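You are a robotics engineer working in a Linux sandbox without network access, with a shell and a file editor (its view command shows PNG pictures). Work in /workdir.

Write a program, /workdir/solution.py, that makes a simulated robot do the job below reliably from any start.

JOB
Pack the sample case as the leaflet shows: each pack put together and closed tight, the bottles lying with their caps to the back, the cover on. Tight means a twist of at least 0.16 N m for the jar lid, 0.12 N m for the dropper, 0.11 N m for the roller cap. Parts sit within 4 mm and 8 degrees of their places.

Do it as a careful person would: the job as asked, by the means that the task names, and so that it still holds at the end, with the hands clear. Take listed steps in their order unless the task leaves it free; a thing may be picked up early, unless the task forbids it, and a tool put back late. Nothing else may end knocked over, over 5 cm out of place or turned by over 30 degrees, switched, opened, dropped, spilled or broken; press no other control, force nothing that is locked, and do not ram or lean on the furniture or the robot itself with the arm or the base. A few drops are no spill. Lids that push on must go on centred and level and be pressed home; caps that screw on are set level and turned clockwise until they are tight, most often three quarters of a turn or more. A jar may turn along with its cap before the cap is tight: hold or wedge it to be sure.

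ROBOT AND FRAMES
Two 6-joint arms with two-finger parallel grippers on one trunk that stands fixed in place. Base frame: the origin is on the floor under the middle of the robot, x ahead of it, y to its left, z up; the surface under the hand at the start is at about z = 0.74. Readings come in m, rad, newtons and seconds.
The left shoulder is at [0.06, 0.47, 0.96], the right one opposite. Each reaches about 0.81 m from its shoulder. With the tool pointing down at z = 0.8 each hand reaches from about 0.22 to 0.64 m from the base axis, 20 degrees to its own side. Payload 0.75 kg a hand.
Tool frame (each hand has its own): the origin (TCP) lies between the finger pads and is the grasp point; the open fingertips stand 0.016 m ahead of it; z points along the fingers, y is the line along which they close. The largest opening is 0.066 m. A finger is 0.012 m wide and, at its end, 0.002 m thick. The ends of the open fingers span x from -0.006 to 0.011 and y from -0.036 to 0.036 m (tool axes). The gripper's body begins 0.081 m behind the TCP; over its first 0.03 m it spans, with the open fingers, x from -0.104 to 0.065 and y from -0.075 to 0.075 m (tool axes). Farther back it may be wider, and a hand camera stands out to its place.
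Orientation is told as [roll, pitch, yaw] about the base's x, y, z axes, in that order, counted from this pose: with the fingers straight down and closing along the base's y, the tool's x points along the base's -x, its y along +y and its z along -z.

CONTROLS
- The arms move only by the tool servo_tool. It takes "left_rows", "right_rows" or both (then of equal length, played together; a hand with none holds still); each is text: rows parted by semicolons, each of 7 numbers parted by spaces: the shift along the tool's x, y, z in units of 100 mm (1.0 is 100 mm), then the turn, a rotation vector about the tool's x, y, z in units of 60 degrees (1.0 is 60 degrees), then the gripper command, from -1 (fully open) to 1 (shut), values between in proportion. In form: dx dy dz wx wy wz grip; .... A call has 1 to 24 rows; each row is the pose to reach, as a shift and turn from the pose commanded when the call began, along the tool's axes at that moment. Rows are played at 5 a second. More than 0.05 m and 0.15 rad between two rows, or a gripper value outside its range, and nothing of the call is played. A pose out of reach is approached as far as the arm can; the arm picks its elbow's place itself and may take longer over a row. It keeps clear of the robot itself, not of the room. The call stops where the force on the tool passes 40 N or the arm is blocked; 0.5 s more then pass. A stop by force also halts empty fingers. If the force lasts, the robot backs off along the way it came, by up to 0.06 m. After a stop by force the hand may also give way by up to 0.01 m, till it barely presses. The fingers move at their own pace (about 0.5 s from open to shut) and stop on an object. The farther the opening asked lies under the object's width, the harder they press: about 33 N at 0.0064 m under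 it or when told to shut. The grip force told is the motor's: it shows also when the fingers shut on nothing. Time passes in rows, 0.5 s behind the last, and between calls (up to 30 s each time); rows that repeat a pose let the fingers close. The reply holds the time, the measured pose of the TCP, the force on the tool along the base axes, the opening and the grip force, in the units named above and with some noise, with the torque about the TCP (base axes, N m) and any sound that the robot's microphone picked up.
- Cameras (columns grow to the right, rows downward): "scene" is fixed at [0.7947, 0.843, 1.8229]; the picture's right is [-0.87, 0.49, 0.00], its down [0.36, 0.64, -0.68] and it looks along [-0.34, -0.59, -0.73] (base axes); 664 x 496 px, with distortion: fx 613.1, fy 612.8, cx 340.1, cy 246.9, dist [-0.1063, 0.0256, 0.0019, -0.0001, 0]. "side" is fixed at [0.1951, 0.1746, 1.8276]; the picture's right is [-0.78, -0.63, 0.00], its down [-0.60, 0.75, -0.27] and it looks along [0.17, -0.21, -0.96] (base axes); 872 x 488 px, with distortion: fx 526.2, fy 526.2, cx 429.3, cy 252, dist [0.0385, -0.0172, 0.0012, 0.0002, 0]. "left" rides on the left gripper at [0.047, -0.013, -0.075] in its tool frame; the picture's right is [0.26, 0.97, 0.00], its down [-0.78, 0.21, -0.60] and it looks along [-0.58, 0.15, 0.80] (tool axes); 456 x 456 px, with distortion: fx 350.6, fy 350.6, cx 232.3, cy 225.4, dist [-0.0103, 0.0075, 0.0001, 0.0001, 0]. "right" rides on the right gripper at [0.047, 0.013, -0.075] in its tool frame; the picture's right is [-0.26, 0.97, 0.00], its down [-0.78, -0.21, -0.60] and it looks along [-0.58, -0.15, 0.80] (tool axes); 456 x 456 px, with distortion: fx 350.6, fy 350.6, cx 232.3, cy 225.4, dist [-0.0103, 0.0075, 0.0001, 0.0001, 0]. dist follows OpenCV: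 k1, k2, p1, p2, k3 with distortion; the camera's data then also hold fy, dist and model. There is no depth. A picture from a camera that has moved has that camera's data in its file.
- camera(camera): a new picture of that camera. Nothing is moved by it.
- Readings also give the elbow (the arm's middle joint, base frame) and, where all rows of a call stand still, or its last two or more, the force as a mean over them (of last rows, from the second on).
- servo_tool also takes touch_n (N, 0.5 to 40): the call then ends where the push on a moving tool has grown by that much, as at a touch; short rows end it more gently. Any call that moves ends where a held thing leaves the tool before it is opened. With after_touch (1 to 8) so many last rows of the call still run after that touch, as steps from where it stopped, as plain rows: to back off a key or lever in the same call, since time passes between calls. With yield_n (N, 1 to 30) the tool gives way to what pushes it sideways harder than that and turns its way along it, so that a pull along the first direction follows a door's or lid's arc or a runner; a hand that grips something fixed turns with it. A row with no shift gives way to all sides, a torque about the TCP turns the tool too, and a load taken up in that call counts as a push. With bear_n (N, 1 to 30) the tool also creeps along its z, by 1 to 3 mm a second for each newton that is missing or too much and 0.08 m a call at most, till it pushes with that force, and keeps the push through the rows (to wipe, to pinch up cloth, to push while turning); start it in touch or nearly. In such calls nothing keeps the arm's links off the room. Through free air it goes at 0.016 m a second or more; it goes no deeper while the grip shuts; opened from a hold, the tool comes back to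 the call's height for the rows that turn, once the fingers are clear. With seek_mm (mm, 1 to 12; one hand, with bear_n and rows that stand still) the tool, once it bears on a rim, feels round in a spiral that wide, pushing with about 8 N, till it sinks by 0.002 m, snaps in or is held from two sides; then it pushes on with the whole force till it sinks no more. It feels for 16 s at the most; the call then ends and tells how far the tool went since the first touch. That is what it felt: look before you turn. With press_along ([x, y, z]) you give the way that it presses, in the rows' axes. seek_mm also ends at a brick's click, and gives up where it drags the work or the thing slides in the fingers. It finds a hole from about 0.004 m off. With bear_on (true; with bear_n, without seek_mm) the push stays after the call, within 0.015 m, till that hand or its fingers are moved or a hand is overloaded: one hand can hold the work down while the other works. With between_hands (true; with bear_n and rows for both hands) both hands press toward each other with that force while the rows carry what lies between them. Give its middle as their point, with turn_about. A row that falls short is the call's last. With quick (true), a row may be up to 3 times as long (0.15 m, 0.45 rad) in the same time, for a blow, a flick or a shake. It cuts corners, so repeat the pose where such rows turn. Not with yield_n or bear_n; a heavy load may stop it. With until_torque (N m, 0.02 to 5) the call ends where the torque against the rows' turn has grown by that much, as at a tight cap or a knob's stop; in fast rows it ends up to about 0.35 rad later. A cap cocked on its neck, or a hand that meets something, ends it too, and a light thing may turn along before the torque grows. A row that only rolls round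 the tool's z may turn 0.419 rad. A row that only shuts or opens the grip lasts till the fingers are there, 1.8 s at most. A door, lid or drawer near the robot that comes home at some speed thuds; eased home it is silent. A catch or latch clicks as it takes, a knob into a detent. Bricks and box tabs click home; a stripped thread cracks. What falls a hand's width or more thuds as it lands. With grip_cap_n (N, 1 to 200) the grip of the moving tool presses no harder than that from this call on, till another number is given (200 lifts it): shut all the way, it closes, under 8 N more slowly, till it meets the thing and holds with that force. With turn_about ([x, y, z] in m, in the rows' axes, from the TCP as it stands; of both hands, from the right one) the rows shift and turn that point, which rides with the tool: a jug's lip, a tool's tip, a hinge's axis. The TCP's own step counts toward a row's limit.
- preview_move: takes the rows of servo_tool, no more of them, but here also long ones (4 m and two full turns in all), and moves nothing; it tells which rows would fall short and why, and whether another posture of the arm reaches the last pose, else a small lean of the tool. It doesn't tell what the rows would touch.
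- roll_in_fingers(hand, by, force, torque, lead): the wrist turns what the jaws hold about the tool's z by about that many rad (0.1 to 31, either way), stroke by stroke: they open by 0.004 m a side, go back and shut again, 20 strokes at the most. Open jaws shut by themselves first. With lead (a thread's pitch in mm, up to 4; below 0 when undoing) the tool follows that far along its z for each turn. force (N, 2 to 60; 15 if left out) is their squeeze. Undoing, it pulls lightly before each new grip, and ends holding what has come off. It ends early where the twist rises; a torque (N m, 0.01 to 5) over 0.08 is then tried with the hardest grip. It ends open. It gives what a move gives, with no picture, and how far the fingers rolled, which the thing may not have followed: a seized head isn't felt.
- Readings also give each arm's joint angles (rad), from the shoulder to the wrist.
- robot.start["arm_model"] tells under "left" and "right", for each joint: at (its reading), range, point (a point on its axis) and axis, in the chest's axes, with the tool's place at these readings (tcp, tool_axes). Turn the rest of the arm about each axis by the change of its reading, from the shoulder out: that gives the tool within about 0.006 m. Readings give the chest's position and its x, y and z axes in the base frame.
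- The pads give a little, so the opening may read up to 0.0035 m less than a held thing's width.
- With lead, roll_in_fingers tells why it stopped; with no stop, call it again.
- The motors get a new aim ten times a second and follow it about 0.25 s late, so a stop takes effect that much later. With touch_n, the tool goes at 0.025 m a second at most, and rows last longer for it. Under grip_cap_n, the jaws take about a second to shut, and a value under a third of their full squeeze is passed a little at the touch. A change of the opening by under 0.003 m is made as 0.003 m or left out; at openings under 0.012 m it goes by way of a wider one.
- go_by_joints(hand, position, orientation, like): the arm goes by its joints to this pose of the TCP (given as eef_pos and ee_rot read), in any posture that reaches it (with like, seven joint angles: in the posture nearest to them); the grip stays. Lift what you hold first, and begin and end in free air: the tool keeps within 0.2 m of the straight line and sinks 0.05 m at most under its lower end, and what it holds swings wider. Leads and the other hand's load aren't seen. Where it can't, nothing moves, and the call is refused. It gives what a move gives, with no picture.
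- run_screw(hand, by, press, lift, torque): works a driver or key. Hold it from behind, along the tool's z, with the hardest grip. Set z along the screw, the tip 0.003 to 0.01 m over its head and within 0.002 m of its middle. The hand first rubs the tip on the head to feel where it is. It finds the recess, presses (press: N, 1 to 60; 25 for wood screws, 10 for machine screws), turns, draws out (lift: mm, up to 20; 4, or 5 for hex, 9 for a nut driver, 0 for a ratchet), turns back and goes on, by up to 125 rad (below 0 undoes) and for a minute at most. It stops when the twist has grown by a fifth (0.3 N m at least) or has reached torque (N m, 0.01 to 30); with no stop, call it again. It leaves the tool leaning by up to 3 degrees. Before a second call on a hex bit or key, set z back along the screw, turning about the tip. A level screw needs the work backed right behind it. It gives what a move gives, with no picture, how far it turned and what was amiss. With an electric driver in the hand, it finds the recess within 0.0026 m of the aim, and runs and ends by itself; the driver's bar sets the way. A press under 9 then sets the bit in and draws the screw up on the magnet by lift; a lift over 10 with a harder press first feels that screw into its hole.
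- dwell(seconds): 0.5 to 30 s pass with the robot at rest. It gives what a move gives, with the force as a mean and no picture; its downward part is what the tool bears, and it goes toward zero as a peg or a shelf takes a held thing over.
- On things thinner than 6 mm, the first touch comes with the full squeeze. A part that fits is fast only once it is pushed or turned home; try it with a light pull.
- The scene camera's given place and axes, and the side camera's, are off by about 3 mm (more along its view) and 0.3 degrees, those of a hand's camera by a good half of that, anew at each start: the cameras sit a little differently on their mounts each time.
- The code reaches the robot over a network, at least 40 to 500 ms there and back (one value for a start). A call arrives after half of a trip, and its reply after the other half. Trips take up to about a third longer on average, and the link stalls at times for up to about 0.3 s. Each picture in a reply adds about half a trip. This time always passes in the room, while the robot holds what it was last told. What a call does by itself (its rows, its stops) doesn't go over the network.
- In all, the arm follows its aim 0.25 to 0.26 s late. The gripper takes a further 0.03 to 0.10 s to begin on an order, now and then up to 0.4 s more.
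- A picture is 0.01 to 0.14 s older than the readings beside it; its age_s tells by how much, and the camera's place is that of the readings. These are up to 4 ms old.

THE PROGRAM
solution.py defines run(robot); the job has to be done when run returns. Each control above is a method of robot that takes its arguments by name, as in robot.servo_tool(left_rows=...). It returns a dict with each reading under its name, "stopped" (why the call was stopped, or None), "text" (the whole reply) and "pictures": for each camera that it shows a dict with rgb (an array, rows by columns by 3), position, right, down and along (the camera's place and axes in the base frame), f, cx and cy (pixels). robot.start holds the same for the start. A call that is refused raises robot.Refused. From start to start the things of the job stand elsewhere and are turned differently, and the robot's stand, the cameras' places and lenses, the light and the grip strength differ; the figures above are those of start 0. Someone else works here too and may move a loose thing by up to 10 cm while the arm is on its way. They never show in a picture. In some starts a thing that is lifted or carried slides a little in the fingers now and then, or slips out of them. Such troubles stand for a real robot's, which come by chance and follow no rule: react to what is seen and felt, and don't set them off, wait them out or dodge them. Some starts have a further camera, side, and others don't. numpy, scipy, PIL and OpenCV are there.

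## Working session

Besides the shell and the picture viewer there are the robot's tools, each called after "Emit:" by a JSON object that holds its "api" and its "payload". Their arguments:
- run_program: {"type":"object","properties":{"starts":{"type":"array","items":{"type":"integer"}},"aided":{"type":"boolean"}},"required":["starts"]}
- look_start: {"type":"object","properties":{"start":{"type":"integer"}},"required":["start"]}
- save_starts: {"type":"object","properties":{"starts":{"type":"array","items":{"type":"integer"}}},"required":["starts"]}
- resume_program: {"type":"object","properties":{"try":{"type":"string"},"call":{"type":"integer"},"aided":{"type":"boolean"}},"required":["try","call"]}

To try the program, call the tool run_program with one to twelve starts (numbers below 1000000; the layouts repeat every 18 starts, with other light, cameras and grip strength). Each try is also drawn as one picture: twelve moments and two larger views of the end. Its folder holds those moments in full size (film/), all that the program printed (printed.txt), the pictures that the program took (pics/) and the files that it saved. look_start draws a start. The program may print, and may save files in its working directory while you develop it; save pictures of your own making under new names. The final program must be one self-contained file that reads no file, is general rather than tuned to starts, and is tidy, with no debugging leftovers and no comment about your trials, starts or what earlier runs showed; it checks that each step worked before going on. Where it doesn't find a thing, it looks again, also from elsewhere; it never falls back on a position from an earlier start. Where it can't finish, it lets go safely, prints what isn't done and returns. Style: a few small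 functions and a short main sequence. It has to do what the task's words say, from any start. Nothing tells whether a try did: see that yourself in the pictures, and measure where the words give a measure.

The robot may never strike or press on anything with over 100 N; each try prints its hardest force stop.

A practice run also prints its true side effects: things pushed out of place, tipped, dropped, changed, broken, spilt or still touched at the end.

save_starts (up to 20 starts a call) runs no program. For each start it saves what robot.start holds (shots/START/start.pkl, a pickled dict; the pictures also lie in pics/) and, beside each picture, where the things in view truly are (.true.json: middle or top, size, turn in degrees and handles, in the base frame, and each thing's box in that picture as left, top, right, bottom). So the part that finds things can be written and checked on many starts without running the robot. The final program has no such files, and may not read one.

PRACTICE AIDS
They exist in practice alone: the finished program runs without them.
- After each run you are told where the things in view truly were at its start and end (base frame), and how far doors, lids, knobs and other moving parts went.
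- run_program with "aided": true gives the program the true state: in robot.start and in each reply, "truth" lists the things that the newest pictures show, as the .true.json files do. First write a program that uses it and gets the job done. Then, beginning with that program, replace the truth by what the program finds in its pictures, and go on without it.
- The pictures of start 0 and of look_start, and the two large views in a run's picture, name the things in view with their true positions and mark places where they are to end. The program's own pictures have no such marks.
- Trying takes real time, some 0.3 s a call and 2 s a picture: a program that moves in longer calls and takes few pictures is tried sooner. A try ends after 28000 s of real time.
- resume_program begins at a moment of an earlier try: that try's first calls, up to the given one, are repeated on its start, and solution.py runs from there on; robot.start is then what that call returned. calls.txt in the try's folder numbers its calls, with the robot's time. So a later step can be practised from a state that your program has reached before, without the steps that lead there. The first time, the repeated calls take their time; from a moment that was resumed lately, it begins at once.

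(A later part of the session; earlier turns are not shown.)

```bash
cd /workdir; cat src/a_geom.py src/b_kin.py src/c_vision.py
```

```text
"""Packs the sample case as its leaflet shows, with two arms and their hand cameras.

Everything is found by fitting the edges of known shapes to pictures. The arms and their cameras are
first calibrated on the case; each grasp, joint and placement is then measured again at close range.
"""
import itertools
from collections import namedtuple
from contextlib import contextmanager

import cv2
import numpy as np
from scipy.optimize import least_squares
from scipy.spatial import ConvexHull
from scipy.spatial.distance import cdist
from scipy.spatial.transform import Rotation

MM, DEG = 0.001, np.pi / 180
X, Y, Z = np.eye(3)
norm, inv = np.linalg.norm, np.linalg.inv


class Trouble(Exception):
    """A step did not work; it may be tried again."""


# ---------------------------------------------------------------- poses (4 x 4 matrices)

def screw(step):
    """The pose that shifts by step[:3] and turns by the rotation vector step[3:]."""
    pose = np.eye(4)
    pose[:3, :3] = cv2.Rodrigues(np.array(step[3:], float))[0]
    pose[:3, 3] = step[:3]
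    return pose


def unscrew(pose):
    return np.r_[pose[:3, 3], Rotation.from_matrix(pose[:3, :3]).as_rotvec()]


def small_step(a, b):
    """The step from pose a to the nearby pose b, in a's axes."""
    m = a[:3, :3].T @ b[:3, :3]
    return np.r_[(b[:3, 3] - a[:3, 3]) @ a[:3, :3], np.array([m[2, 1] - m[1, 2], m[0, 2] - m[2, 0], m[1, 0] - m[0, 1]]) / 2]


def shift(by):
    pose = np.eye(4)
    pose[:3, 3] = by
    return pose


def turn(by):
    return screw([0, 0, 0, *by])


def frame(origin, z, y):
    """The pose at origin with this z axis and its y axis as near to y as may be."""
    pose = shift(origin)
    pose[:3, 2] = unit(z)
    pose[:3, 0] = unit(np.cross(y, z))
    pose[:3, 1] = np.cross(pose[:3, 2], pose[:3, 0])
    return pose


def carry(pose, points):
    return np.asarray(points) @ pose[:3, :3].T + pose[:3, 3]


def unit(vector):
    return np.asarray(vector) / (norm(vector, axis=-1, keepdims=True) + 1e-12)


def angle(a, b):
    return np.arccos(np.clip(unit(a) @ unit(b), -1, 1))


def heading(azimuth):
    return np.array([np.cos(azimuth), np.sin(azimuth), 0.0])


def between(a, b, share):
    return a @ screw(unscrew(inv(a) @ b) * share)


# ---------------------------------------------------------------- shapes (sizes given in mm)

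def ring(radius, z, x=0, y=0, count=48):
    return np.array([radius * heading(a) + [x, y, z] for a in np.arange(count) * 2 * np.pi / count])


def rectangle(length, width, z, x=0, y=0):
    return np.array([[x + i * length / 2, y + j * width / 2, z] for i, j in ((1, 1), (-1, 1), (-1, -1), (1, -1))])


def lathe(*profile):
    return np.vstack([ring(radius, z) for radius, z in profile])


def block(length, width, foot, top, x=0, y=0):
    return np.vstack([rectangle(length, width, z, x, y) for z in (foot, top)])


def hull_edges(hull):
    """Each edge of a convex hull as (start, end, normal of one face, normal of the other)."""
    normals = hull.equations[:, :3]
    return [(*hull.points[np.delete(corners, k)], normals[i], normals[j])
            for i, corners in enumerate(hull.simplices) for k, j in enumerate(hull.neighbors[i])
            if j > i and normals[i] @ normals[j] < 0.9999]


class Shape:
    """Convex pieces plus outlines drawn on them, with points along every edge that a camera may see."""

    def __init__(self, *pieces, marks=(), step=2.0, clear=False, cut=-np.inf):
        hulls = [ConvexHull(np.asarray(piece) * MM) for piece in pieces]
        self.planes = [np.unique(hull.equations.round(7), axis=0) for hull in hulls]
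        self.corners = np.vstack([hull.points[hull.vertices] for hull in hulls])
        self.middle = (self.corners.min(0) + self.corners.max(0)) / 2
        self.radius = norm(self.corners - self.middle, axis=1).max()
        self.clear = clear
        edges = [edge for hull in hulls for edge in hull_edges(hull)]
        edges += [(a * MM, b * MM, Z, -Z) for mark in marks for a, b in zip(mark, np.roll(mark, 1, 0))]
        samples = []
        for a, b, one, other in edges:
            count = max(1, round(norm(b - a) / (step * MM)))
            samples += [(a + (b - a) * (k + 0.5) / count, b - a, one, other) for k in range(count)]
        samples = np.array([row for row in samples if row[0][2] > cut * MM])
        self.points, self.tangents, self.faces = samples[:, 0], unit(samples[:, 1]), samples[:, 2:]
        self.sharp = (self.faces[:, 0] * self.faces[:, 1]).sum(1) < 0.45
        self.skin = self.points[np.unique((self.points / (self.radius / 4)).round(), axis=0, return_index=True)[1]]

    def distance(self, points):
        """About how far the points lie outside the shape (below zero inside)."""
        return np.min([(points @ p[:, :3].T + p[:, 3]).max(-1) for p in self.planes], axis=0)

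    def hides(self, points, eye, margin):
        """Which points cannot be seen from eye, with the shape grown by margin."""
        hidden = np.zeros(len(points), bool)
        for planes in self.planes:
            start = points @ planes[:, :3].T + planes[:, 3] - margin
            rate = (eye - points) @ planes[:, :3].T + 1e-12
            cross = -start / rate
            enter = np.where(rate < 0, cross, 0).max(1, initial=0)
            hidden |= enter < np.where(rate > 0, cross, 1).min(1, initial=1)
        return hidden

    def outline(self, eye, creases=True):
        """Points and tangents of the silhouettes and creases that show from eye."""
        front = np.einsum('nkj,nj->nk', self.faces, eye - self.points) > 0
        shown = np.flatnonzero((front[:, 0] != front[:, 1]) | (creases & self.sharp & front[:, 0]))
        shown = shown[~self.hides(self.points[shown], eye, -0.2 * MM)]
        return self.points[shown], self.tangents[shown]


# ---------------------------------------------------------------- the arms' geometry

UPPER_ARM, FOREARM, HAND = np.array([0.05955, 0, 0.3]), 0.3, 0.2
LOWEST = np.array([-1.9, -1.815, -1.2, -3.054, 0.15, -3.054])
HIGHEST = np.array([1.9, 1.222, 1.536, 3.054, 2.199, 3.054])
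TO_ELBOW, TO_WRIST, TO_TOOL = shift(UPPER_ARM), shift(X * FOREARM), frame(X * HAND, X, Y)
DOWN = frame([0, 0, 0], -Z, Y)


def links(q):
    """The poses of upper arm, forearm and tool, seen from the shoulder."""
    upper = turn(Z * q[0]) @ turn(Y * q[1])
    fore = upper @ TO_ELBOW @ turn(Y * q[2])
    return upper, fore, fore @ TO_WRIST @ turn(X * q[3]) @ turn(Y * q[4]) @ turn(X * q[5]) @ TO_TOOL


def posture(pose):
    """The joint angles, wrist bent forward, that put the tool there, seen from the shoulder; None if it is too far."""
    wrist = pose[:3, 3] - pose[:3, 2] * HAND
    far, upper = norm(wrist), norm(UPPER_ARM)
    if not 0.1 < far < upper + FOREARM:
        return None
    rise = np.arcsin(wrist[2] / far)
    waist = np.arctan2(wrist[1], wrist[0])
    shoulder = angle(UPPER_ARM, X) - rise - np.arccos((upper ** 2 + far ** 2 - FOREARM ** 2) / (2 * upper * far))
    slope = np.arccos((FOREARM ** 2 + far ** 2 - upper ** 2) / (2 * FOREARM * far)) - rise
    m = (turn(Z * waist) @ turn(Y * slope))[:3, :3].T @ pose[:3, :3] @ TO_TOOL[:3, :3].T
    return np.array([waist, shoulder, slope - shoulder, np.arctan2(m[1, 0], -m[2, 0]),
                     np.arccos(np.clip(m[0, 0], -1, 1)), np.arctan2(m[0, 1], m[0, 2])])


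def jacobian(q):
    """The step of the tool, in its own axes, for a turn of each joint."""
    tool = links(q)[2]
    return np.array([small_step(tool, links(q + 1e-5 * joint)[2]) for joint in np.eye(6)]).T / 1e-5


def sag_and_slack(q):
    """How far each soft joint hangs off its command, and how far its friction lets it trail to either side."""
    upper, fore, tool = links(q)
    outward = heading(q[0])
    load = (9.05 * fore[:3, 3] + 12.5 * carry(fore, X * FOREARM) + 0.7 * tool[:3, 2]) @ outward
    sag = [0, 3.18 * load, 6 * fore[:3, 0] @ outward, 0, 0, 0]
    return np.array(sag) / 1000, np.array([2.2, 10 + 1.1 * load, 4.5, 2.5, 3, 3]) / 1000


def finger(side, back):
    """The corners (mm) of a shut finger, from its tip back to the sections given as (z, x from, x to, y from, y to)."""
    sections = [(16.4, -1.6, 8.4, 0.2, 2.0), (-39, -21.1, 19.5, 5.4, 25.8), *back]
    return np.array([(x, side * y, z) for z, x0, x1, y0, y1 in sections for x in (x0, x1) for y in (y0, y1)])


def finger_balls():
    """Balls (x, y, z, radius) that fill the shut finger on the side of +y."""
    rows = []
    for z, count in ((15.5, 4), (12, 4), (8, 4), (3, 3), (-4, 3), (-13, 3), (-25, 2), (-41, 2), (-62, 3)):
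        x0, x1, y0, y1 = (np.interp(-z, (-16.4, 39, 62), ends) for ends in
                          ((-1.6, -21, -32), (8.4, 19.5, 32), (0.2, 5.4, 6), (2, 26, 28)))
        radius = (y1 - y0) / 2
        rows += [(x, y0 + radius, z, radius) for x in np.linspace(x0 + radius, x1 - radius, count)]
    return np.array(rows) * MM


PADS = np.array([3, 0, 10]) * MM
FINGER_TIPS = [Shape(finger(side, []), step=1.5, cut=-30) for side in (1, -1)]
FINGERS = [Shape(finger(side, []), finger(side, [(-52, -28, 31, 5.5, 28), (-76, -32, 30, 6, 28)])[4:], step=9)
           for side in (1, -1)]
PALM = Shape(block(60, 154, -114, -76), block(84, 84, -230, -114), block(80, 46, -150, -90, x=-76), step=30)
FINGER_BALLS = finger_balls()
PALM_BALLS = np.array([(x, y, -96, 21) for x in (-12, 12) for y in (-60, -36, -12, 12, 36, 60)]
                      + [(53, y, -82, 15) for y in (-13, 13)] + [(-86, y, -118, 29) for y in (-5, 5)]
                      + [(-45, 0, -122, 20), (0, 0, -130, 36), (0, 0, -165, 45), (0, 0, -200, 45)]) * MM
FOREARM_BALLS = np.array([(x, 0, 0, 45) for x in np.arange(0, 300, 50)]) * MM
CAMERA = {side: frame([0.0474, -0.0126 * side, -0.0758 + 0.0006 * side], [-0.5767, 0.1531 * side, 0.8025],
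                      [-0.7756, 0.2059 * side, -0.5967]) for side in (1, -1)}


# ---------------------------------------------------------------- pictures

def sample(image, pixels):
    """The image at these (column, row) places, zero outside it."""
    flat = pixels.reshape(-1, 2).astype(np.float32)
    grid = np.pad(flat, ((0, -len(flat) % 1024 + 1024), (0, 0))).reshape(-1, 1024, 2)
    values = cv2.remap(image, grid, None, cv2.INTER_LINEAR).reshape(-1, image.shape[2])
    return values[:len(flat)].reshape(*pixels.shape[:-1], image.shape[2])


class View:
    """An undistorted picture with its edges, and the pose that its camera was said to have."""

    def __init__(self, picture):
        self.focus = np.array([picture['f'], picture.get('fy', picture['f'])])
        self.centre = np.array([picture['cx'], picture['cy']])
        matrix = np.r_[np.c_[np.diag(self.focus), self.centre], [Z]]
        self.size = np.array(picture['rgb'].shape[1::-1])
        maps = cv2.initUndistortRectifyMap(matrix, np.array(picture.get('dist', np.zeros(5)), float), None, matrix,
                                           tuple(map(int, self.size)), cv2.CV_32FC1)
        rgb = cv2.remap(np.float32(picture['rgb']), *maps, cv2.INTER_CUBIC, borderMode=cv2.BORDER_REPLICATE)
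        self.rgb = cv2.GaussianBlur(rgb, (0, 0), 0.7)
        across, down = (cv2.Scharr(self.rgb, -1, *order, scale=1 / 32) for order in ((1, 0), (0, 1)))
        xx, xy, yy = (across * across).sum(2), (across * down).sum(2), (down * down).sum(2)
        faint = (2.5 + 0.025 * cv2.blur(self.rgb.mean(2), (9, 9))) ** 2
        self.tensor = np.dstack([xx, xy, yy, faint])
        self.flows = {0: np.dstack([xx - yy, 2 * xy]) / (xx + yy + faint)[..., None]}
        self.told = frame(picture['position'], picture['along'], picture['down'])
        self.pose = self.told
        self.blockers = []

    def project(self, points):
        return points[..., :2] / np.maximum(points[..., 2:], 0.005) * self.focus + self.centre

    def inside(self, pixels, border=3):
        return ((pixels > border) & (pixels < self.size - 1 - border)).all(-1)

    def normals(self, points, tangents):
        """The directions in the picture across edges that are given in the camera's frame."""
        along = tangents[..., :2] * points[..., 2:] - points[..., :2] * tangents[..., 2:]
        return unit(along[..., ::-1] * [1, -1])

    def hidden(self, points, but=()):
        """Which points (in the camera's frame) lie behind known things other than these."""
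        hidden = np.zeros(len(points), bool)
        for owner, shape, pose, margin in self.blockers if len(points) else ():
            middle = carry(pose, shape.middle)
            share = np.clip(points @ middle / (points ** 2).sum(1), 0, 1)
            near = norm(points * share[:, None] - middle, axis=1) < shape.radius + 0.005
            if owner not in but and near.any():
                back = inv(pose)
                hidden[near] |= shape.hides(carry(back, points[near]), back[:3, 3], margin)
        return hidden

    def outline(self, shape, pose, but=(), creases=True):
        """The edge points and tangents of a shape at this pose (in the camera's frame) that are in sight."""
        points, tangents = shape.outline(inv(pose)[:3, 3], creases)
        seen = carry(pose, points)
        keep = np.flatnonzero(self.inside(self.project(seen)) & (seen[:, 2] > 0.02))
        keep = keep[~self.hidden(seen[keep], but)]
        return points[keep], tangents[keep]

    def agreement(self, outline, poses, blur):
        """For each pose, the sum over the outline of how clearly the picture has an edge along it (0 to 1 each)."""
        if blur not in self.flows:
            self.flows[blur] = cv2.GaussianBlur(self.flows[0], (0, 0), blur)
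        points = outline[0] @ np.swapaxes(poses[..., :3, :3], -1, -2) + poses[..., None, :3, 3]
        first = poses.reshape(-1, 4, 4)[poses.size // 32]
        u, v = self.normals(carry(first, outline[0]), outline[1] @ first[:3, :3].T).T
        return (sample(self.flows[blur], self.project(points)) * np.c_[u * u - v * v, 2 * u * v]).sum((-1, -2))

    def edges(self, outline, pose, reach):
        """How far (pixels) the picture's edges lie off the outline, their weights, and the rates by a step of pose."""
        points = carry(pose, outline[0])
        normals = self.normals(points, outline[1] @ pose[:3, :3].T)
        steps = np.arange(-np.ceil(reach) - 1, np.ceil(reach) + 2)
        across = self.project(points)[:, None] + steps[:, None] * normals[:, None]
        aside = (normals[:, ::-1] * [1, -1])[:, None]
        xx, xy, yy, faint = np.moveaxis(sum(sample(self.tensor, across + k * aside) for k in (-1, 0, 1)) / 3, -1, 0)
        u, v = normals.T[..., None]
        power = np.maximum(u * u * xx + 2 * u * v * xy + v * v * yy, 1e-6)
        clearness = np.maximum(2 * power - xx - yy, 0) / (xx + yy + faint + 1e-6)
        before, peak, after = (np.log(power)[:, k:len(steps) - 2 + k] for k in range(3))
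        offsets = steps[1:-1] + (after - before) / np.maximum(2 * (2 * peak - before - after), 1e-6)
        weights = clearness[:, 1:-1] ** 2 * np.exp(-2 * (offsets / reach) ** 2) * ((peak > before) & (peak >= after))
        best = np.arange(len(points)), weights.argmax(1)
        pull = normals * self.focus / points[:, 2:]
        pull = np.c_[pull, -(pull * points[:, :2]).sum(1) / points[:, 2]] @ pose[:3, :3]
        return np.clip(offsets[best], -reach, reach), weights[best], np.c_[pull, np.cross(outline[0], pull)]


class Sight(namedtuple('Sight', 'view shape but creases', defaults=[(), True])):
    """A shape in a picture; the things listed in `but` do not hide it."""

    def outline(self, pose):
        return self.view.outline(self.shape, pose, self.but, self.creases)


Fit = namedtuple('Fit', 'x spread match count information')


def fit(sights, place, spread, reaches=(6, 6, 4, 3, 2, 2, 2), x=None, worth=np.inf):
    """Finds the x, near zero within spread, for which the shapes at the poses place(x) best lie on the edges.

    Neighbouring edge points err alike, so all of a sight's points count for `worth` separate ones at the most.
    """
    spread = np.asarray(spread, float)
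    x = np.zeros(len(spread)) if x is None else np.array(x, float)
    free = np.flatnonzero(spread)
    for count, reach in enumerate(reaches):
        poses = place(x)
        if count % 3 == 0:
            outlines = [sight.outline(pose) for sight, pose in zip(sights, poses)]
            nudged = [place(x + 1e-5 * np.eye(len(x))[i]) for i in free]
            rates = [np.array([small_step(pose, n[k]) for n in nudged]).T / 1e-5 for k, pose in enumerate(poses)]
        information, gradient, match = np.diag(spread[free] ** -2.0), -x[free] / spread[free] ** 2, []
        for sight, outline, pose, rate in zip(sights, outlines, poses, rates):
            offsets, weights, pull = sight.view.edges(outline, pose, reach)
            match.append(weights.sum())
            pull, weights = pull @ rate, weights / (1 + weights.sum() / worth)
            information += pull.T @ (pull * weights[:, None])
            gradient += pull.T @ (weights * offsets)
        x[free] += np.linalg.solve(information, gradient)
    left = np.zeros(len(x))
    left[free] = np.sqrt(np.diag(inv(information)))
    return Fit(x, left, np.array(match), np.array([len(o[0]) for o in outlines]), information)
```

```bash
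cd /workdir; cat src/d_arm.py src/e_things.py
```

```text
# ---------------------------------------------------------------- an arm

WIDEST = 0.0661
STIFFNESS = np.array([250, 265, 400, 60, 100, 12.0])
LEARNING = np.array([0.1, 0.25, 0.15, 0, 0, 0])
ERROR_SPREAD = np.r_[[0.03] * 6, [0.01, 0.01, 0.005, 0.006, 0.006, 0.02], 0.0012, 0.0012, 0.0025, [0.004] * 3]


class Arm:
    """One arm: its readings, their calibration, and motion that makes up for sag and friction.

    Joint angles (q) are as the motors read them. `errors` holds what lies between them and the truth:
    six joint offsets, a step of the shoulder and a step of the camera on its mount.
    """

    def __init__(self, cell, name, side):
        self.cell, self.name, self.side = cell, name, side
        self.shoulder = shift([0.06, 0.47 * side, 0.96])
        self.signs = np.array([-side, 1, 1, -side, 1, -side])
        self.errors, self.trails = np.zeros(18), np.zeros((2, 6))
        self.grip = WIDEST
        self.home = self.posture(shift([0.28, 0.42 * side, 1.05]) @ DOWN)
        self.read(cell.robot.start)
        self.forget()

    def read(self, reply):
        q = np.delete(reply[self.name + '_joint angles'], 2) * self.signs - [0, 0, np.pi / 2, 0, 0, 0]
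        told = shift(reply[self.name + '_eef_pos'])
        told[:3, :3] = Rotation.from_euler('xyz', reply[self.name + '_ee_rot']).as_matrix() @ DOWN[:3, :3]
        weights = np.repeat([8.0, 1.5], 3)
        rates, rest = jacobian(q) * weights[:, None], small_step(self.shoulder @ links(q)[2], told) * weights
        self.q = q + np.linalg.solve(rates.T @ rates + np.eye(6), rates.T @ rest)
        self.opening = reply[self.name + '_opening']
        self.force, self.torque = np.array(reply[self.name + '_force']), np.array(reply[self.name + '_wrist_torque'])

    def tool(self, q, errors=None):
        errors = self.errors if errors is None else errors
        return self.shoulder @ screw(errors[6:12]) @ links(q + errors[:6])[2]

    @property
    def pose(self):
        return self.tool(self.q)

    @property
    def aim(self):
        return self.tool(self.goal)

    @property
    def mount(self):
        return CAMERA[self.side] @ screw(self.errors[12:])

    def posture(self, pose, margin=0.06):
        q = posture(inv(self.shoulder @ screw(self.errors[6:12])) @ pose)
        q = None if q is None else q - self.errors[:6]
        return q if q is not None and (q > LOWEST + margin).all() and (q < HIGHEST - margin).all() else None

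    def line(self, q, poses):
        """The joint angles along these poses, going on from q; None where the arm cannot follow them."""
        path = [q]
        for pose in poses:
            path.append(self.posture(pose, 0.01))
            if path[-1] is None or abs(path[-1] - path[-2]).max() > 0.45:
                return None
        return path[1:]

    def balls(self, q, opening=None, load=None):
        """Balls (x, y, z, radius) that fill forearm and hand; load adds points (tool frame) of what it holds."""
        _, fore, tool = (self.shoulder @ screw(self.errors[6:12]) @ link for link in links(q + self.errors[:6]))
        one = FINGER_BALLS + [0, (self.opening if opening is None else opening) / 2, 0, 0]
        hand = np.vstack([one, one * [1, -1, 1, 1], PALM_BALLS] + ([] if load is None else [np.c_[load, 0 * load[:, 0]]]))
        return np.vstack([np.c_[carry(pose, balls[:, :3]), balls[:, 3]] for pose, balls in
                          ((fore, FOREARM_BALLS), (tool, hand))])

    def pieces(self, opening=None, fingers=FINGERS):
        """The fingers as (shape, pose in the tool's frame)."""
        half = (self.opening if opening is None else opening) / 2
        return [(shape, shift(Y * half * side)) for shape, side in zip(fingers, (1, -1))]

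    def command(self, q):
        """The pose to order so that the joints come to rest at q and press with the force `push`."""
        sag, slack = sag_and_slack(q)
        self.leaning = np.clip(self.leaning + (q + self.trim - self.target) / 0.0015, -1, 1)
        self.goal, self.target = q, q + self.trim
        bend = self.push @ self.aim[:3, :3] @ jacobian(q)[:3] / STIFFNESS if self.push.any() else 0
        trail = self.trails.mean(0) + (slack + (self.trails[1] - self.trails[0]) / 2) * self.leaning
        return self.shoulder @ links(self.target - sag + trail + bend)[2]

    def swing(self, q):
        """Goes straight in joint space, and learns how far the joints trail when they turn one way or the other."""
        self.trim = np.zeros(6)
        fine = [links(part)[2] for part in np.linspace(self.goal, q, 21)]
        longest = max(max(norm(step[:3]) / 0.035, norm(step[3:]) / 0.11) for step in map(small_step, fine, fine[1:]))
        count = int(max(20 * longest, abs(q - self.goal).max() / 0.15)) + 1
        self.play([q + (self.goal - q) * left / count for left in [*range(count - 1, 0, -1), 0.4, 0.1, 0]])
        self.trails += LEARNING * np.clip(q - self.q, -0.01, 0.01) * [self.leaning == -1, self.leaning == 1]

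    def anchor(self):
        """Orders the present pose outright, so that the rows that follow count from a known one."""
        order = self.command(self.goal)
        like = np.insert((self.goal + [0, 0, np.pi / 2, 0, 0, 0]) * self.signs, 2, 0)
        turned = Rotation.from_matrix(order[:3, :3] @ DOWN[:3, :3]).as_euler('xyz')
        self.cell.call('go_by_joints', hand=self.name, position=order[:3, 3].tolist(), orientation=turned.tolist(),
                       like=like.tolist())
        self.order = order

    def play(self, path, **options):
        """Plays a row for each set of joint angles, and more where one would be too long."""
        poses = [self.order]
        for q in path:
            poses += steps(poses[-1], self.command(q), 0.047, 0.142)
        for first in range(1, len(poses), 24):
            orders = poses[first:first + 24]
            rows = [[*unscrew(inv(self.order) @ order) * np.repeat([10, 3 / np.pi], 3), 1 - 2 * self.grip / WIDEST]
                    for order in orders]
            text = ';'.join(' '.join(f'{number:.5f}' for number in row) for row in rows)
            self.order = orders[-1]
            reply = self.cell.call('servo_tool', **{self.name + '_rows': text}, **options)
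            if reply['stopped']:
                self.forget()
                raise Trouble(f'the {self.name} arm was stopped: {reply["stopped"]}')

    def forget(self):
        """Takes the measured pose for the commanded one, as the robot does after a stop."""
        self.goal = self.target = self.q
        self.leaning, self.trim, self.push = np.zeros(6), np.zeros(6), np.zeros(3)
        self.order = self.shoulder @ links(self.q)[2]

    def follow(self, poses):
        path = self.line(self.goal, poses)
        if path is None:
            raise Trouble(f'the {self.name} arm cannot reach there')
        self.play(path)

    def move(self, pose, speed=0.1):
        """Goes in a straight line."""
        self.follow(steps(self.aim, pose, speed / 5))

    @property
    def lag(self):
        return self.aim[:3, 3] - self.pose[:3, 3]

    def correct(self, free=np.zeros(3)):
        """Trims the big joints so that the next move makes up the lag, except along the direction `free`."""
        rates = self.aim[:3, :3] @ jacobian(self.goal)[:3, :3]
        lag = self.lag - free * (self.lag @ free)
        self.trim[:3] += 0.6 * np.linalg.solve(rates.T @ rates + 0.002 * np.eye(3), rates.T @ lag)

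    def settle(self, within=MM, free=np.zeros(3)):
        for _ in range(3):
            if norm(self.lag - free * (self.lag @ free)) > within:
                self.correct(free)
                self.play([self.goal])

    def press(self, force):
        self.push = np.array(force, float)
        self.play([self.goal] * 2)

        self.grip = float(np.clip(opening, 0, WIDEST))
        self.play([self.goal] * 2)


def steps(start, end, length=0.02, turned=0.12):
    """Poses along the straight way from start (left out) to end."""
    step = unscrew(inv(start) @ end)
    count = int(max(norm(step[:3]) / length, norm(step[3:]) / turned)) + 1
    return [start @ screw(step * (k + 1) / count) for k in range(count)]


# ---------------------------------------------------------------- the things (mm; z runs from the foot up)

BOARD_TOP, TABLE_TOP, FOAM_TOP = 0.75, 0.74, 26


def dome(radius, top):
    return [(radius * np.cos(a), top - radius + radius * np.sin(a)) for a in np.array([0, 30, 60, 85]) * DEG]


SHAPES = {
    'case': Shape(block(158, 254, 0, 6), np.vstack([block(144, 240, 6, 24.8), rectangle(141.6, 237.6, FOAM_TOP)]), step=4,
                  marks=[ring(27.2, FOAM_TOP, 34, 84), rectangle(48.5, 48.5, FOAM_TOP, -38, 84),
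                         rectangle(108, 35.5, FOAM_TOP, 0, 18), rectangle(82.5, 22.8, FOAM_TOP, 0, -29),
                         rectangle(90, 42.4, FOAM_TOP, 0, -83)]),
    'board': Shape(block(320, 880, -10, 0), step=6),
    'hanger': Shape(block(64, 60, 0, 64), step=3),
    'jar': Shape(lathe((26.2, 0), (26.2, 22)), lathe((23.8, 22), (23.8, 32)), marks=[ring(21.3, 32)], clear=True),
    'cup': Shape(lathe((20, 0), (20.4, 27)), lathe((24, 27), (24, 28)), marks=[ring(18.5, 28)]),
    'liner': Shape(lathe((15, 0), (17, 6.5)), lathe((23.6, 6.5), (23.6, 8))),
    'lid': Shape(lathe((26.5, 0), (26.5, 17))),
    'dropper bottle': Shape(lathe((16.1, 0), (16.1, 52), (8.8, 61.5)), lathe((8.8, 61.5), (8.8, 76))),
    'dropper': Shape(lathe((2, -52), (3.5, -44), (3.5, 0)), lathe((11.5, 0), (11.5, 17)), lathe((6.7, 17), *dome(6.7, 42))),
    'roller bottle': Shape(lathe((9.9, 0), (9.9, 49)), lathe((7.4, 49), (7.4, 63))),
    'insert': Shape(lathe((5, 0), (5.3, 8)), lathe((7.4, 8), (7.4, 16)), lathe(*dome(4.5, 20)), step=1),
    'roller cap': Shape(lathe((10, 0), (10, 27))),
    'perfume bottle': Shape(block(23.6, 39.6, 0, 59.5), lathe((8.3, 59.5), (8.3, 71)), lathe((5.6, 71), (5.6, 82))),
    'perfume cap': Shape(lathe((11.3, 0), (11.3, 27))),
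    'compact': Shape(block(45.2, 45.2, 0, 18), marks=[ring(10.9, 18), ring(13.1, 18)]),
    'cover': Shape(block(248, 152, 0, 56), lathe((11.5, 56), (11.5, 74)), clear=True, step=4),
}
TABLE = Shape(block(900, 1300, -300, -10, x=285), block(3000, 200, -300, 1000, y=-750), step=500)
LEAFLET = Shape(np.vstack([rectangle(200, 470, -10, x=225), rectangle(100, 470, 260, x=300)]), step=100)
STAND = Shape(block(430, 1210, 760, 835, x=-30), *(np.vstack([ring(radius, z, 60, y, 12) for z in (835, top)])
                                                   for y in (470, -470) for radius, top in ((110, 855), (80, 1020))), step=500)
UNKNOWN = Shape(block(500, 1100, 0, 112, x=70), step=500)


class Thing:
    """Something with a shape and a pose, which is given in the frame of its parent: a hand, a thing or the room."""

    def __init__(self, name, shape):
        self.name, self.shape = name, shape
        self.parent, self.local = None, None

    @property
    def pose(self):
        return self.local if self.parent is None else self.parent.pose @ self.local

    @property
    def root(self):
        """The hand that carries it, or the lowest thing of its pack."""
        return self if self.parent is None else self.parent.root if isinstance(self.parent, Thing) else self.parent

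    @property
    def base(self):
        """The lowest thing of its pack, the case left out."""
        return self.parent.base if isinstance(self.parent, Thing) and self.parent.name != 'case' else self

    def distance(self, points):
        return self.shape.distance(carry(inv(self.pose), points))

    def put(self, pose, parent=None):
        self.parent, self.local = parent, pose if parent is None else inv(parent.pose) @ pose

    def seen(self, view):
        """Its pose in the camera's frame when the picture was taken."""
        moved = view.hands[self.root][0] @ inv(self.root.pose) if self.root in view.hands else np.eye(4)
        return inv(view.pose) @ moved @ self.pose

    @property
    def middle(self):
        return carry(self.pose, self.shape.middle)

    def bears(self, other):
        return other is self or isinstance(other.parent, Thing) and self.bears(other.parent)
```

```bash
cd /workdir; cat src/f_cell.py src/g_calib.py src/h_measure.py
```

```text
# ---------------------------------------------------------------- the work cell

class Cell:
    """Both arms, what is known of the things, and moves that keep clear of them."""

    def __init__(self, robot):
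        self.robot = robot
        self.left, self.right = self.arms = Arm(self, 'left', 1), Arm(self, 'right', -1)
        self.things = {name: Thing(name, shape) for name, shape in SHAPES.items()}
        self.room, self.heard = [], ''
        self.random = np.random.default_rng(0)

    def __getitem__(self, name):
        return self.things[name]

    def call(self, control, **arguments):
        try:
            reply = getattr(self.robot, control)(**arguments)
        except self.robot.Refused as refusal:
            raise Trouble(f'{control} was refused: {refusal}')
        if 'time_s' in reply:
            self.heard += ''.join(line for line in reply['text'].splitlines() if line.startswith('heard'))
            for arm in self.arms:
                arm.read(reply)
        return reply

    def other(self, arm):
        return self.right if arm is self.left else self.left

    def known(self):
        return [thing for thing in self.things.values() if thing.local is not None]

    def pack(self, root):
        """Everything that a hand carries, or a thing with all that is on it."""
        return [thing for thing in self.known() if thing.root is root]

    def on(self, thing):
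        """A thing with all that is on it."""
        return [part for part in self.known() if thing.bears(part)]

    def look(self, arm=None):
        """A picture from a hand's camera, or else from the scene camera."""
        self.call('dwell', seconds=0.5)
        name = arm.name if arm else 'scene'
        view = View(self.call('camera', camera=name)['pictures'][name])
        view.arm, view.hands = arm, {hand: (hand.pose, hand.opening) for hand in self.arms}
        if arm:
            view.q, view.rest = arm.q, inv(arm.shoulder @ links(arm.q)[2] @ CAMERA[arm.side]) @ view.told
            view.pose = arm.pose @ CAMERA[arm.side] @ view.rest @ screw(arm.errors[12:])
        self.furnish(view)
        return view

    def furnish(self, view):
        """Tells a view all that is known to stand in its way."""
        view.blockers = [(thing, thing.shape, thing.seen(view), 0.5 * MM) for thing in self.known()
                         if not thing.shape.clear and thing.name != 'board']
        for hand, (pose, opening) in view.hands.items():
            tool, margin = (inv(hand.mount), 0.7 * MM) if hand is view.arm else (inv(view.pose) @ pose, 2 * MM)
            view.blockers += [((hand, k), shape, tool @ at, margin) for k, (shape, at) in enumerate(hand.pieces(opening))]
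            view.blockers += [] if hand is view.arm else [(hand, PALM, tool, margin)]

    def load(self, arm):
        """Points (tool frame) on all that a hand carries."""
        back = inv(arm.pose)
        return np.vstack([np.zeros((0, 3))] + [carry(back @ thing.pose, thing.shape.skin) for thing in self.pack(arm)])

    def obstacles(self, arm, but=()):
        things = [(thing.shape, thing.pose) for thing in self.known() if thing.root is not arm and thing not in but]
        return [(shape, carry(pose, shape.middle), inv(pose)) for shape, pose in things + self.room + [(STAND, np.eye(4))]]

    def clearance(self, arm, path, opening=None, load=None, but=(), obstacles=None):
        """How far the arm and its load stay from everything else on this path, up to 40 mm."""
        load = self.load(arm) if load is None else load
        balls = np.vstack([arm.balls(q, opening, load) for q in path])
        least = 40 * MM
        for shape, middle, back in self.obstacles(arm, but) if obstacles is None else obstacles:
            near = balls[norm(balls[:, :3] - middle, axis=1) < balls[:, 3] + shape.radius + least]
            least = np.min(shape.distance(carry(back, near[:, :3])) - near[:, 3], initial=least)
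        other = self.other(arm)
        return least if other in but else min(least, between_balls(balls, other.balls(other.q)))

    def park(self, arm):
        if not self.pack(arm) and arm.goal is not arm.home:
            self.travel(arm, arm.home)
            arm.goal = arm.home

    def travel(self, arm, goal, margin=20 * MM):
        """Takes the arm to these joint angles on a free way, which may begin and end close to things."""
        if goal is not arm.home:
            self.park(self.other(arm))
        start, load, obstacles = arm.goal, self.load(arm), self.obstacles(arm)
        ends = [(arm.tool(q)[:3, 3], self.clearance(arm, [q], load=load, obstacles=obstacles)) for q in (start, goal)]

        def free(a, b):
            shares = np.linspace(0, 1, int(abs((b - a) * [4, 4, 3, 2, 2, 1]).max() / 0.1) + 2)[1:]
            for share in sorted(shares, key=lambda s: round(s * len(shares)) % 4):
                q = a + share * (b - a)
                at = arm.tool(q)[:3, 3]
                needed = min(margin, *(room - 2 * MM + 0.15 * norm(at - end) for end, room in ends))
                if self.clearance(arm, [q], load=load, obstacles=obstacles) < needed:
                    return False
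            return True

        for q in find_way(start, goal, free, self.random):
            arm.swing(q)


def between_balls(a, b):
    return (cdist(a[:, :3], b[:, :3]) - a[:, 3:] - b[:, 3]).min()


def find_way(start, goal, free, random):
    """Joint angles to pass from start to goal, each step free: straight, or by growing a tree from both ends."""
    trees, lift = ([[start]], [[goal]]), np.array([0, -1, 0, 0, 0, 0.0])
    if free(start, goal):
        return [goal]
    for count in range(400):
        own, far = trees[count % 2], trees[1 - count % 2]
        way = own[0] if count < 8 else own[random.integers(len(own))]
        step = lift * 0.1 * (1 + count // 2) if count < 8 else random.normal(0.2 * lift, 0.3) * random.uniform(0.3, 1.5)
        new = np.clip(way[-1] + step, LOWEST + 0.05, HIGHEST - 0.05)
        if not free(way[-1], new):
            continue
        own.append(way + [new])
        meeting = min(far, key=lambda other: norm(other[-1] - new) + other[-1][1])
        if free(new, meeting[-1]):
            whole = own[-1] + meeting[::-1]
            return (whole[::-1] if count % 2 else whole)[1:]
    raise Trouble('found no free way')


# ---------------------------------------------------------------- calibration

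def grid(*axes):
    return np.array(list(itertools.product(*axes)))


def span(half, step):
    return np.arange(-round(half / step), round(half / step) + 1) * step


def looking_at(cell, arm, target, distances, count, tilt=0.9):
    """Random postures, well clear of everything, in which the hand's camera looks at the target."""
    found, obstacles = [], cell.obstacles(arm)
    for _ in range(40 * count):
        lean = heading(cell.random.uniform(0, 2 * np.pi)) * tilt * cell.random.uniform() ** 0.5
        camera = shift(target) @ turn(lean) @ turn(Z * cell.random.uniform(0, 2 * np.pi)) @ DOWN
        tool = camera @ shift(-Z * cell.random.uniform(*distances)) @ inv(arm.mount)
        q = arm.posture(tool, 0.15)
        if q is not None and cell.clearance(arm, [q], obstacles=obstacles) > 30 * MM:
            found.append(q)
        if len(found) == count:
            break
    return found


def camera_at(arm, q, rest, errors):
    return arm.tool(q, errors) @ CAMERA[arm.side] @ rest @ screw(errors[12:])


def most_telling(arm, options, count):
    """The postures that together tell most about the arm's errors, in an order that keeps the way short."""
    rates = []
    for q in options:
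        poses = [camera_at(arm, q, np.eye(4), errors) for errors in np.vstack([np.zeros(18), np.diag(ERROR_SPREAD)])]
        rates.append(np.array([small_step(poses[0], pose) for pose in poses[1:]]) / np.repeat([0.001, 0.003], 3))
    information, chosen = np.eye(18), []
    for _ in range(count):
        best = np.argmax([np.linalg.slogdet(information + rate @ rate.T)[1] for rate in rates])
        information += rates[best] @ rates[best].T
        chosen.append(options[best])
    order = [arm.q]
    while chosen:
        order.append(chosen.pop(np.argmin([norm(q - order[-1]) for q in chosen])))
    return order[1:]


def measure_mount(arm, views):
    """Where the camera sits on the hand, from the open fingers in its pictures."""
    sights = [Sight(view, shape, [(arm, k)], False) for view in views for k, shape in enumerate(FINGER_TIPS)]

    def place(x):
        return [inv(CAMERA[arm.side] @ screw(x)) @ pose for _, pose in arm.pieces(WIDEST)] * len(views)

    shifts = grid(span(5 * MM, 0.5 * MM), span(5 * MM, 0.5 * MM), span(9 * MM, MM), [0], [0], [0])
    score = 0
    for sight, pose in zip(sights[:4], place(np.zeros(6))):
        poses = np.repeat(pose[None], len(shifts), 0)
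        poses[:, :3, 3] -= shifts[:, :3]
        score += sight.view.agreement(sight.outline(pose), poses, 1.5)
    return fit(sights, place, ERROR_SPREAD[12:] * 3, (5, 4, 3, 2, 2), shifts[score.argmax()])


def sight_case(cell, view, camera, doubt):
    """The camera's true pose, from the case and the board in its picture, and how well that is known."""
    sights = [Sight(view, cell[name].shape, [cell['case']] * (name == 'case')) for name in ('case', 'board')]
    poses = [inv(camera) @ cell[name].pose for name in ('case', 'board')]
    view.blockers = [b if b[0] is not cell['case'] else (*b[:2], poses[0], 0) for b in view.blockers]
    turns = grid([0], [0], [0], span(doubt, 0.007), span(doubt, 0.007), span(doubt / 2, 0.025))
    back = np.array([screw(-step) for step in turns])
    best = turns[view.agreement(sights[0].outline(poses[0]), back @ poses[0], 1.5).argmax()]
    found = fit(sights, lambda x: [inv(screw(x)) @ pose for pose in poses], [0.02] * 3 + [0.1] * 3,
                (8, 8, 6, 4, 3, 2, 2, 2), best)
    doubts = inv(found.information) * 3 + np.diag(np.repeat([0.0004, 0.0012], 3) ** 2)
    return camera @ screw(found.x), np.linalg.cholesky(inv(doubts)).T, found.match[0] / max(found.count[0], 50)


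def calibrate(cell, arm):
    """Finds an arm's errors from pictures of the case, taken in very different postures."""
    views = []
    for q in most_telling(arm, looking_at(cell, arm, cell['case'].pose[:3, 3], (0.24, 0.36), 90), 8):
        cell.travel(arm, q, 25 * MM)
        views.append(cell.look(arm))
    mount = measure_mount(arm, views)
    firmness = np.linalg.cholesky(inv(inv(mount.information) * 30 + np.diag(np.repeat([0.0002, 0.0005], 3) ** 2))).T
    arm.errors[12:] = mount.x
    for doubt in (0.14, 0.03):
        seen = [(view, *sight_case(cell, view, camera_at(arm, view.q, view.rest, arm.errors), doubt)) for view in views]

        def misses(errors):
            return np.concatenate([errors / ERROR_SPREAD, firmness @ (errors[12:] - mount.x)]
                                  + [weights @ small_step(camera, camera_at(arm, view.q, view.rest, errors))
                                     for view, camera, weights, match in seen if match > 0.35])

        arm.errors = least_squares(misses, arm.errors, loss='cauchy', f_scale=2.0, x_scale=ERROR_SPREAD).x
    agreeing = (norm(misses(arm.errors)[24:].reshape(-1, 6), axis=1) < 7).sum()
    note('calibrated', arm.name, (arm.errors * 1000).round(1), [round(s[3], 2) for s in seen], norm(misses(arm.errors)[18:].reshape(-1, 6), axis=1).round(1))
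    if agreeing < 5:
        raise Trouble(f'could not calibrate the {arm.name} arm')


# ---------------------------------------------------------------- measuring things that are about where they should be

class Freedom:
    """How far a thing, with all that is on it, may be off: three shifts (mm) and three turns (degrees) in given axes."""

    def __init__(self, cell, thing, shifts, turns, axes):
        self.thing, self.spread = thing, np.r_[np.multiply(shifts, MM), np.multiply(turns, DEG)]
        self.parts = [(part, inv(thing.pose) @ part.pose) for part in cell.known() if thing.bears(part)]
        self.pivot = inv(thing.pose) @ axes

    def move(self, step):
        return self.pivot @ screw(step) @ inv(self.pivot)

    def sights(self, view):
        return [(Sight(view, part.shape, [part]), self.thing.seen(view), local) for part, local in self.parts]

    def search(self, views, fine=MM):
        """The step, on a grid over the whole spread, with most of the outline on edges."""
        sizes = np.repeat([fine, 1.5 * fine / self.thing.shape.radius], 3)
        axes = [span(2.5 * spread, size) if spread > size else [0] for spread, size in zip(self.spread, sizes)]
        shifts, scored = grid(*axes[:3]), []
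        for turned in grid(*axes[3:]):
            score = -0.5 * ((shifts / self.spread[:3]) ** 2).sum(1) - 0.5 * ((turned / self.spread[3:]) ** 2).sum()
            for sight, seen, local in (row for view in views for row in self.sights(view)):
                poses = np.repeat([seen @ self.move([0, 0, 0, *turned]) @ local], len(shifts), 0)
                outline = sight.outline(poses[0])
                poses[:, :3, 3] += shifts @ (seen @ self.pivot)[:3, :3].T
                score += sight.view.agreement(outline, poses, 1.2)
            scored.append((score.max(), *shifts[score.argmax()], *turned))
        return np.array(max(scored)[1:])


def adjust(cell, views, *freedoms, wobble=0.0, search=True):
    """Moves things to where the pictures show them; the cameras after the first may be off by wobble (mm).

    Gives, for each thing, the share of its outline that lies on edges.
    """
    for view in views:
        cell.furnish(view)
    rows = [(i, len(freedoms) + k, *row) for i, freedom in enumerate(freedoms)
            for k, view in enumerate(views) for row in freedom.sights(view)]

    def place(x):
        x = x.reshape(-1, 6)
        moves = [freedom.move(step) for freedom, step in zip(freedoms, x)] + [screw(step) for step in x[len(freedoms):]]
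        return [moves[k] @ seen @ moves[i] @ local for i, k, _, seen, local in rows]

    spread = [freedom.spread for freedom in freedoms] + [np.repeat([wobble * MM * (k > 0), 0], 3) for k in range(len(views))]
    first = [freedom.search(views[:1] if wobble else views) if search else np.zeros(6) for freedom in freedoms]
    found = fit([row[2] for row in rows], place, np.ravel(spread), (4, 4, 3, 2, 2, 2), np.r_[np.ravel(first), [0] * 6 * len(views)], 8)
    for freedom, step in zip(freedoms, found.x.reshape(-1, 6)):
        freedom.thing.local = freedom.thing.local @ freedom.move(step)
    owners = np.array([row[0] for row in rows])
    shares = [found.match[owners == i].sum() / max(found.count[owners == i].sum(), 20) for i in range(len(freedoms))]
    note('  adjust', *[(f.thing.name, (x * [1e3, 1e3, 1e3, 57, 57, 57]).round(1).tolist(), round(float(s), 2)) for f, x, s in zip(freedoms, found.x.reshape(-1, 6), shares)], found.count)
    return shares


def resting(cell, thing, doubt=2.0):
    return Freedom(cell, thing, [doubt, doubt, 0.1], [0.05, 0.05, min(2 * doubt, 0.05 * doubt / thing.shape.radius)], shift(thing.middle))


def in_hand(cell, thing, doubt=1.5):
    return Freedom(cell, thing, [doubt, 0.3, doubt], [1, 3 * doubt, 1], thing.root.pose @ shift(PADS))


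def in_other_hand(cell, thing, doubt=2.5):
    return Freedom(cell, thing, [doubt] * 3, [doubt / 2] * 3, shift(thing.middle))
```

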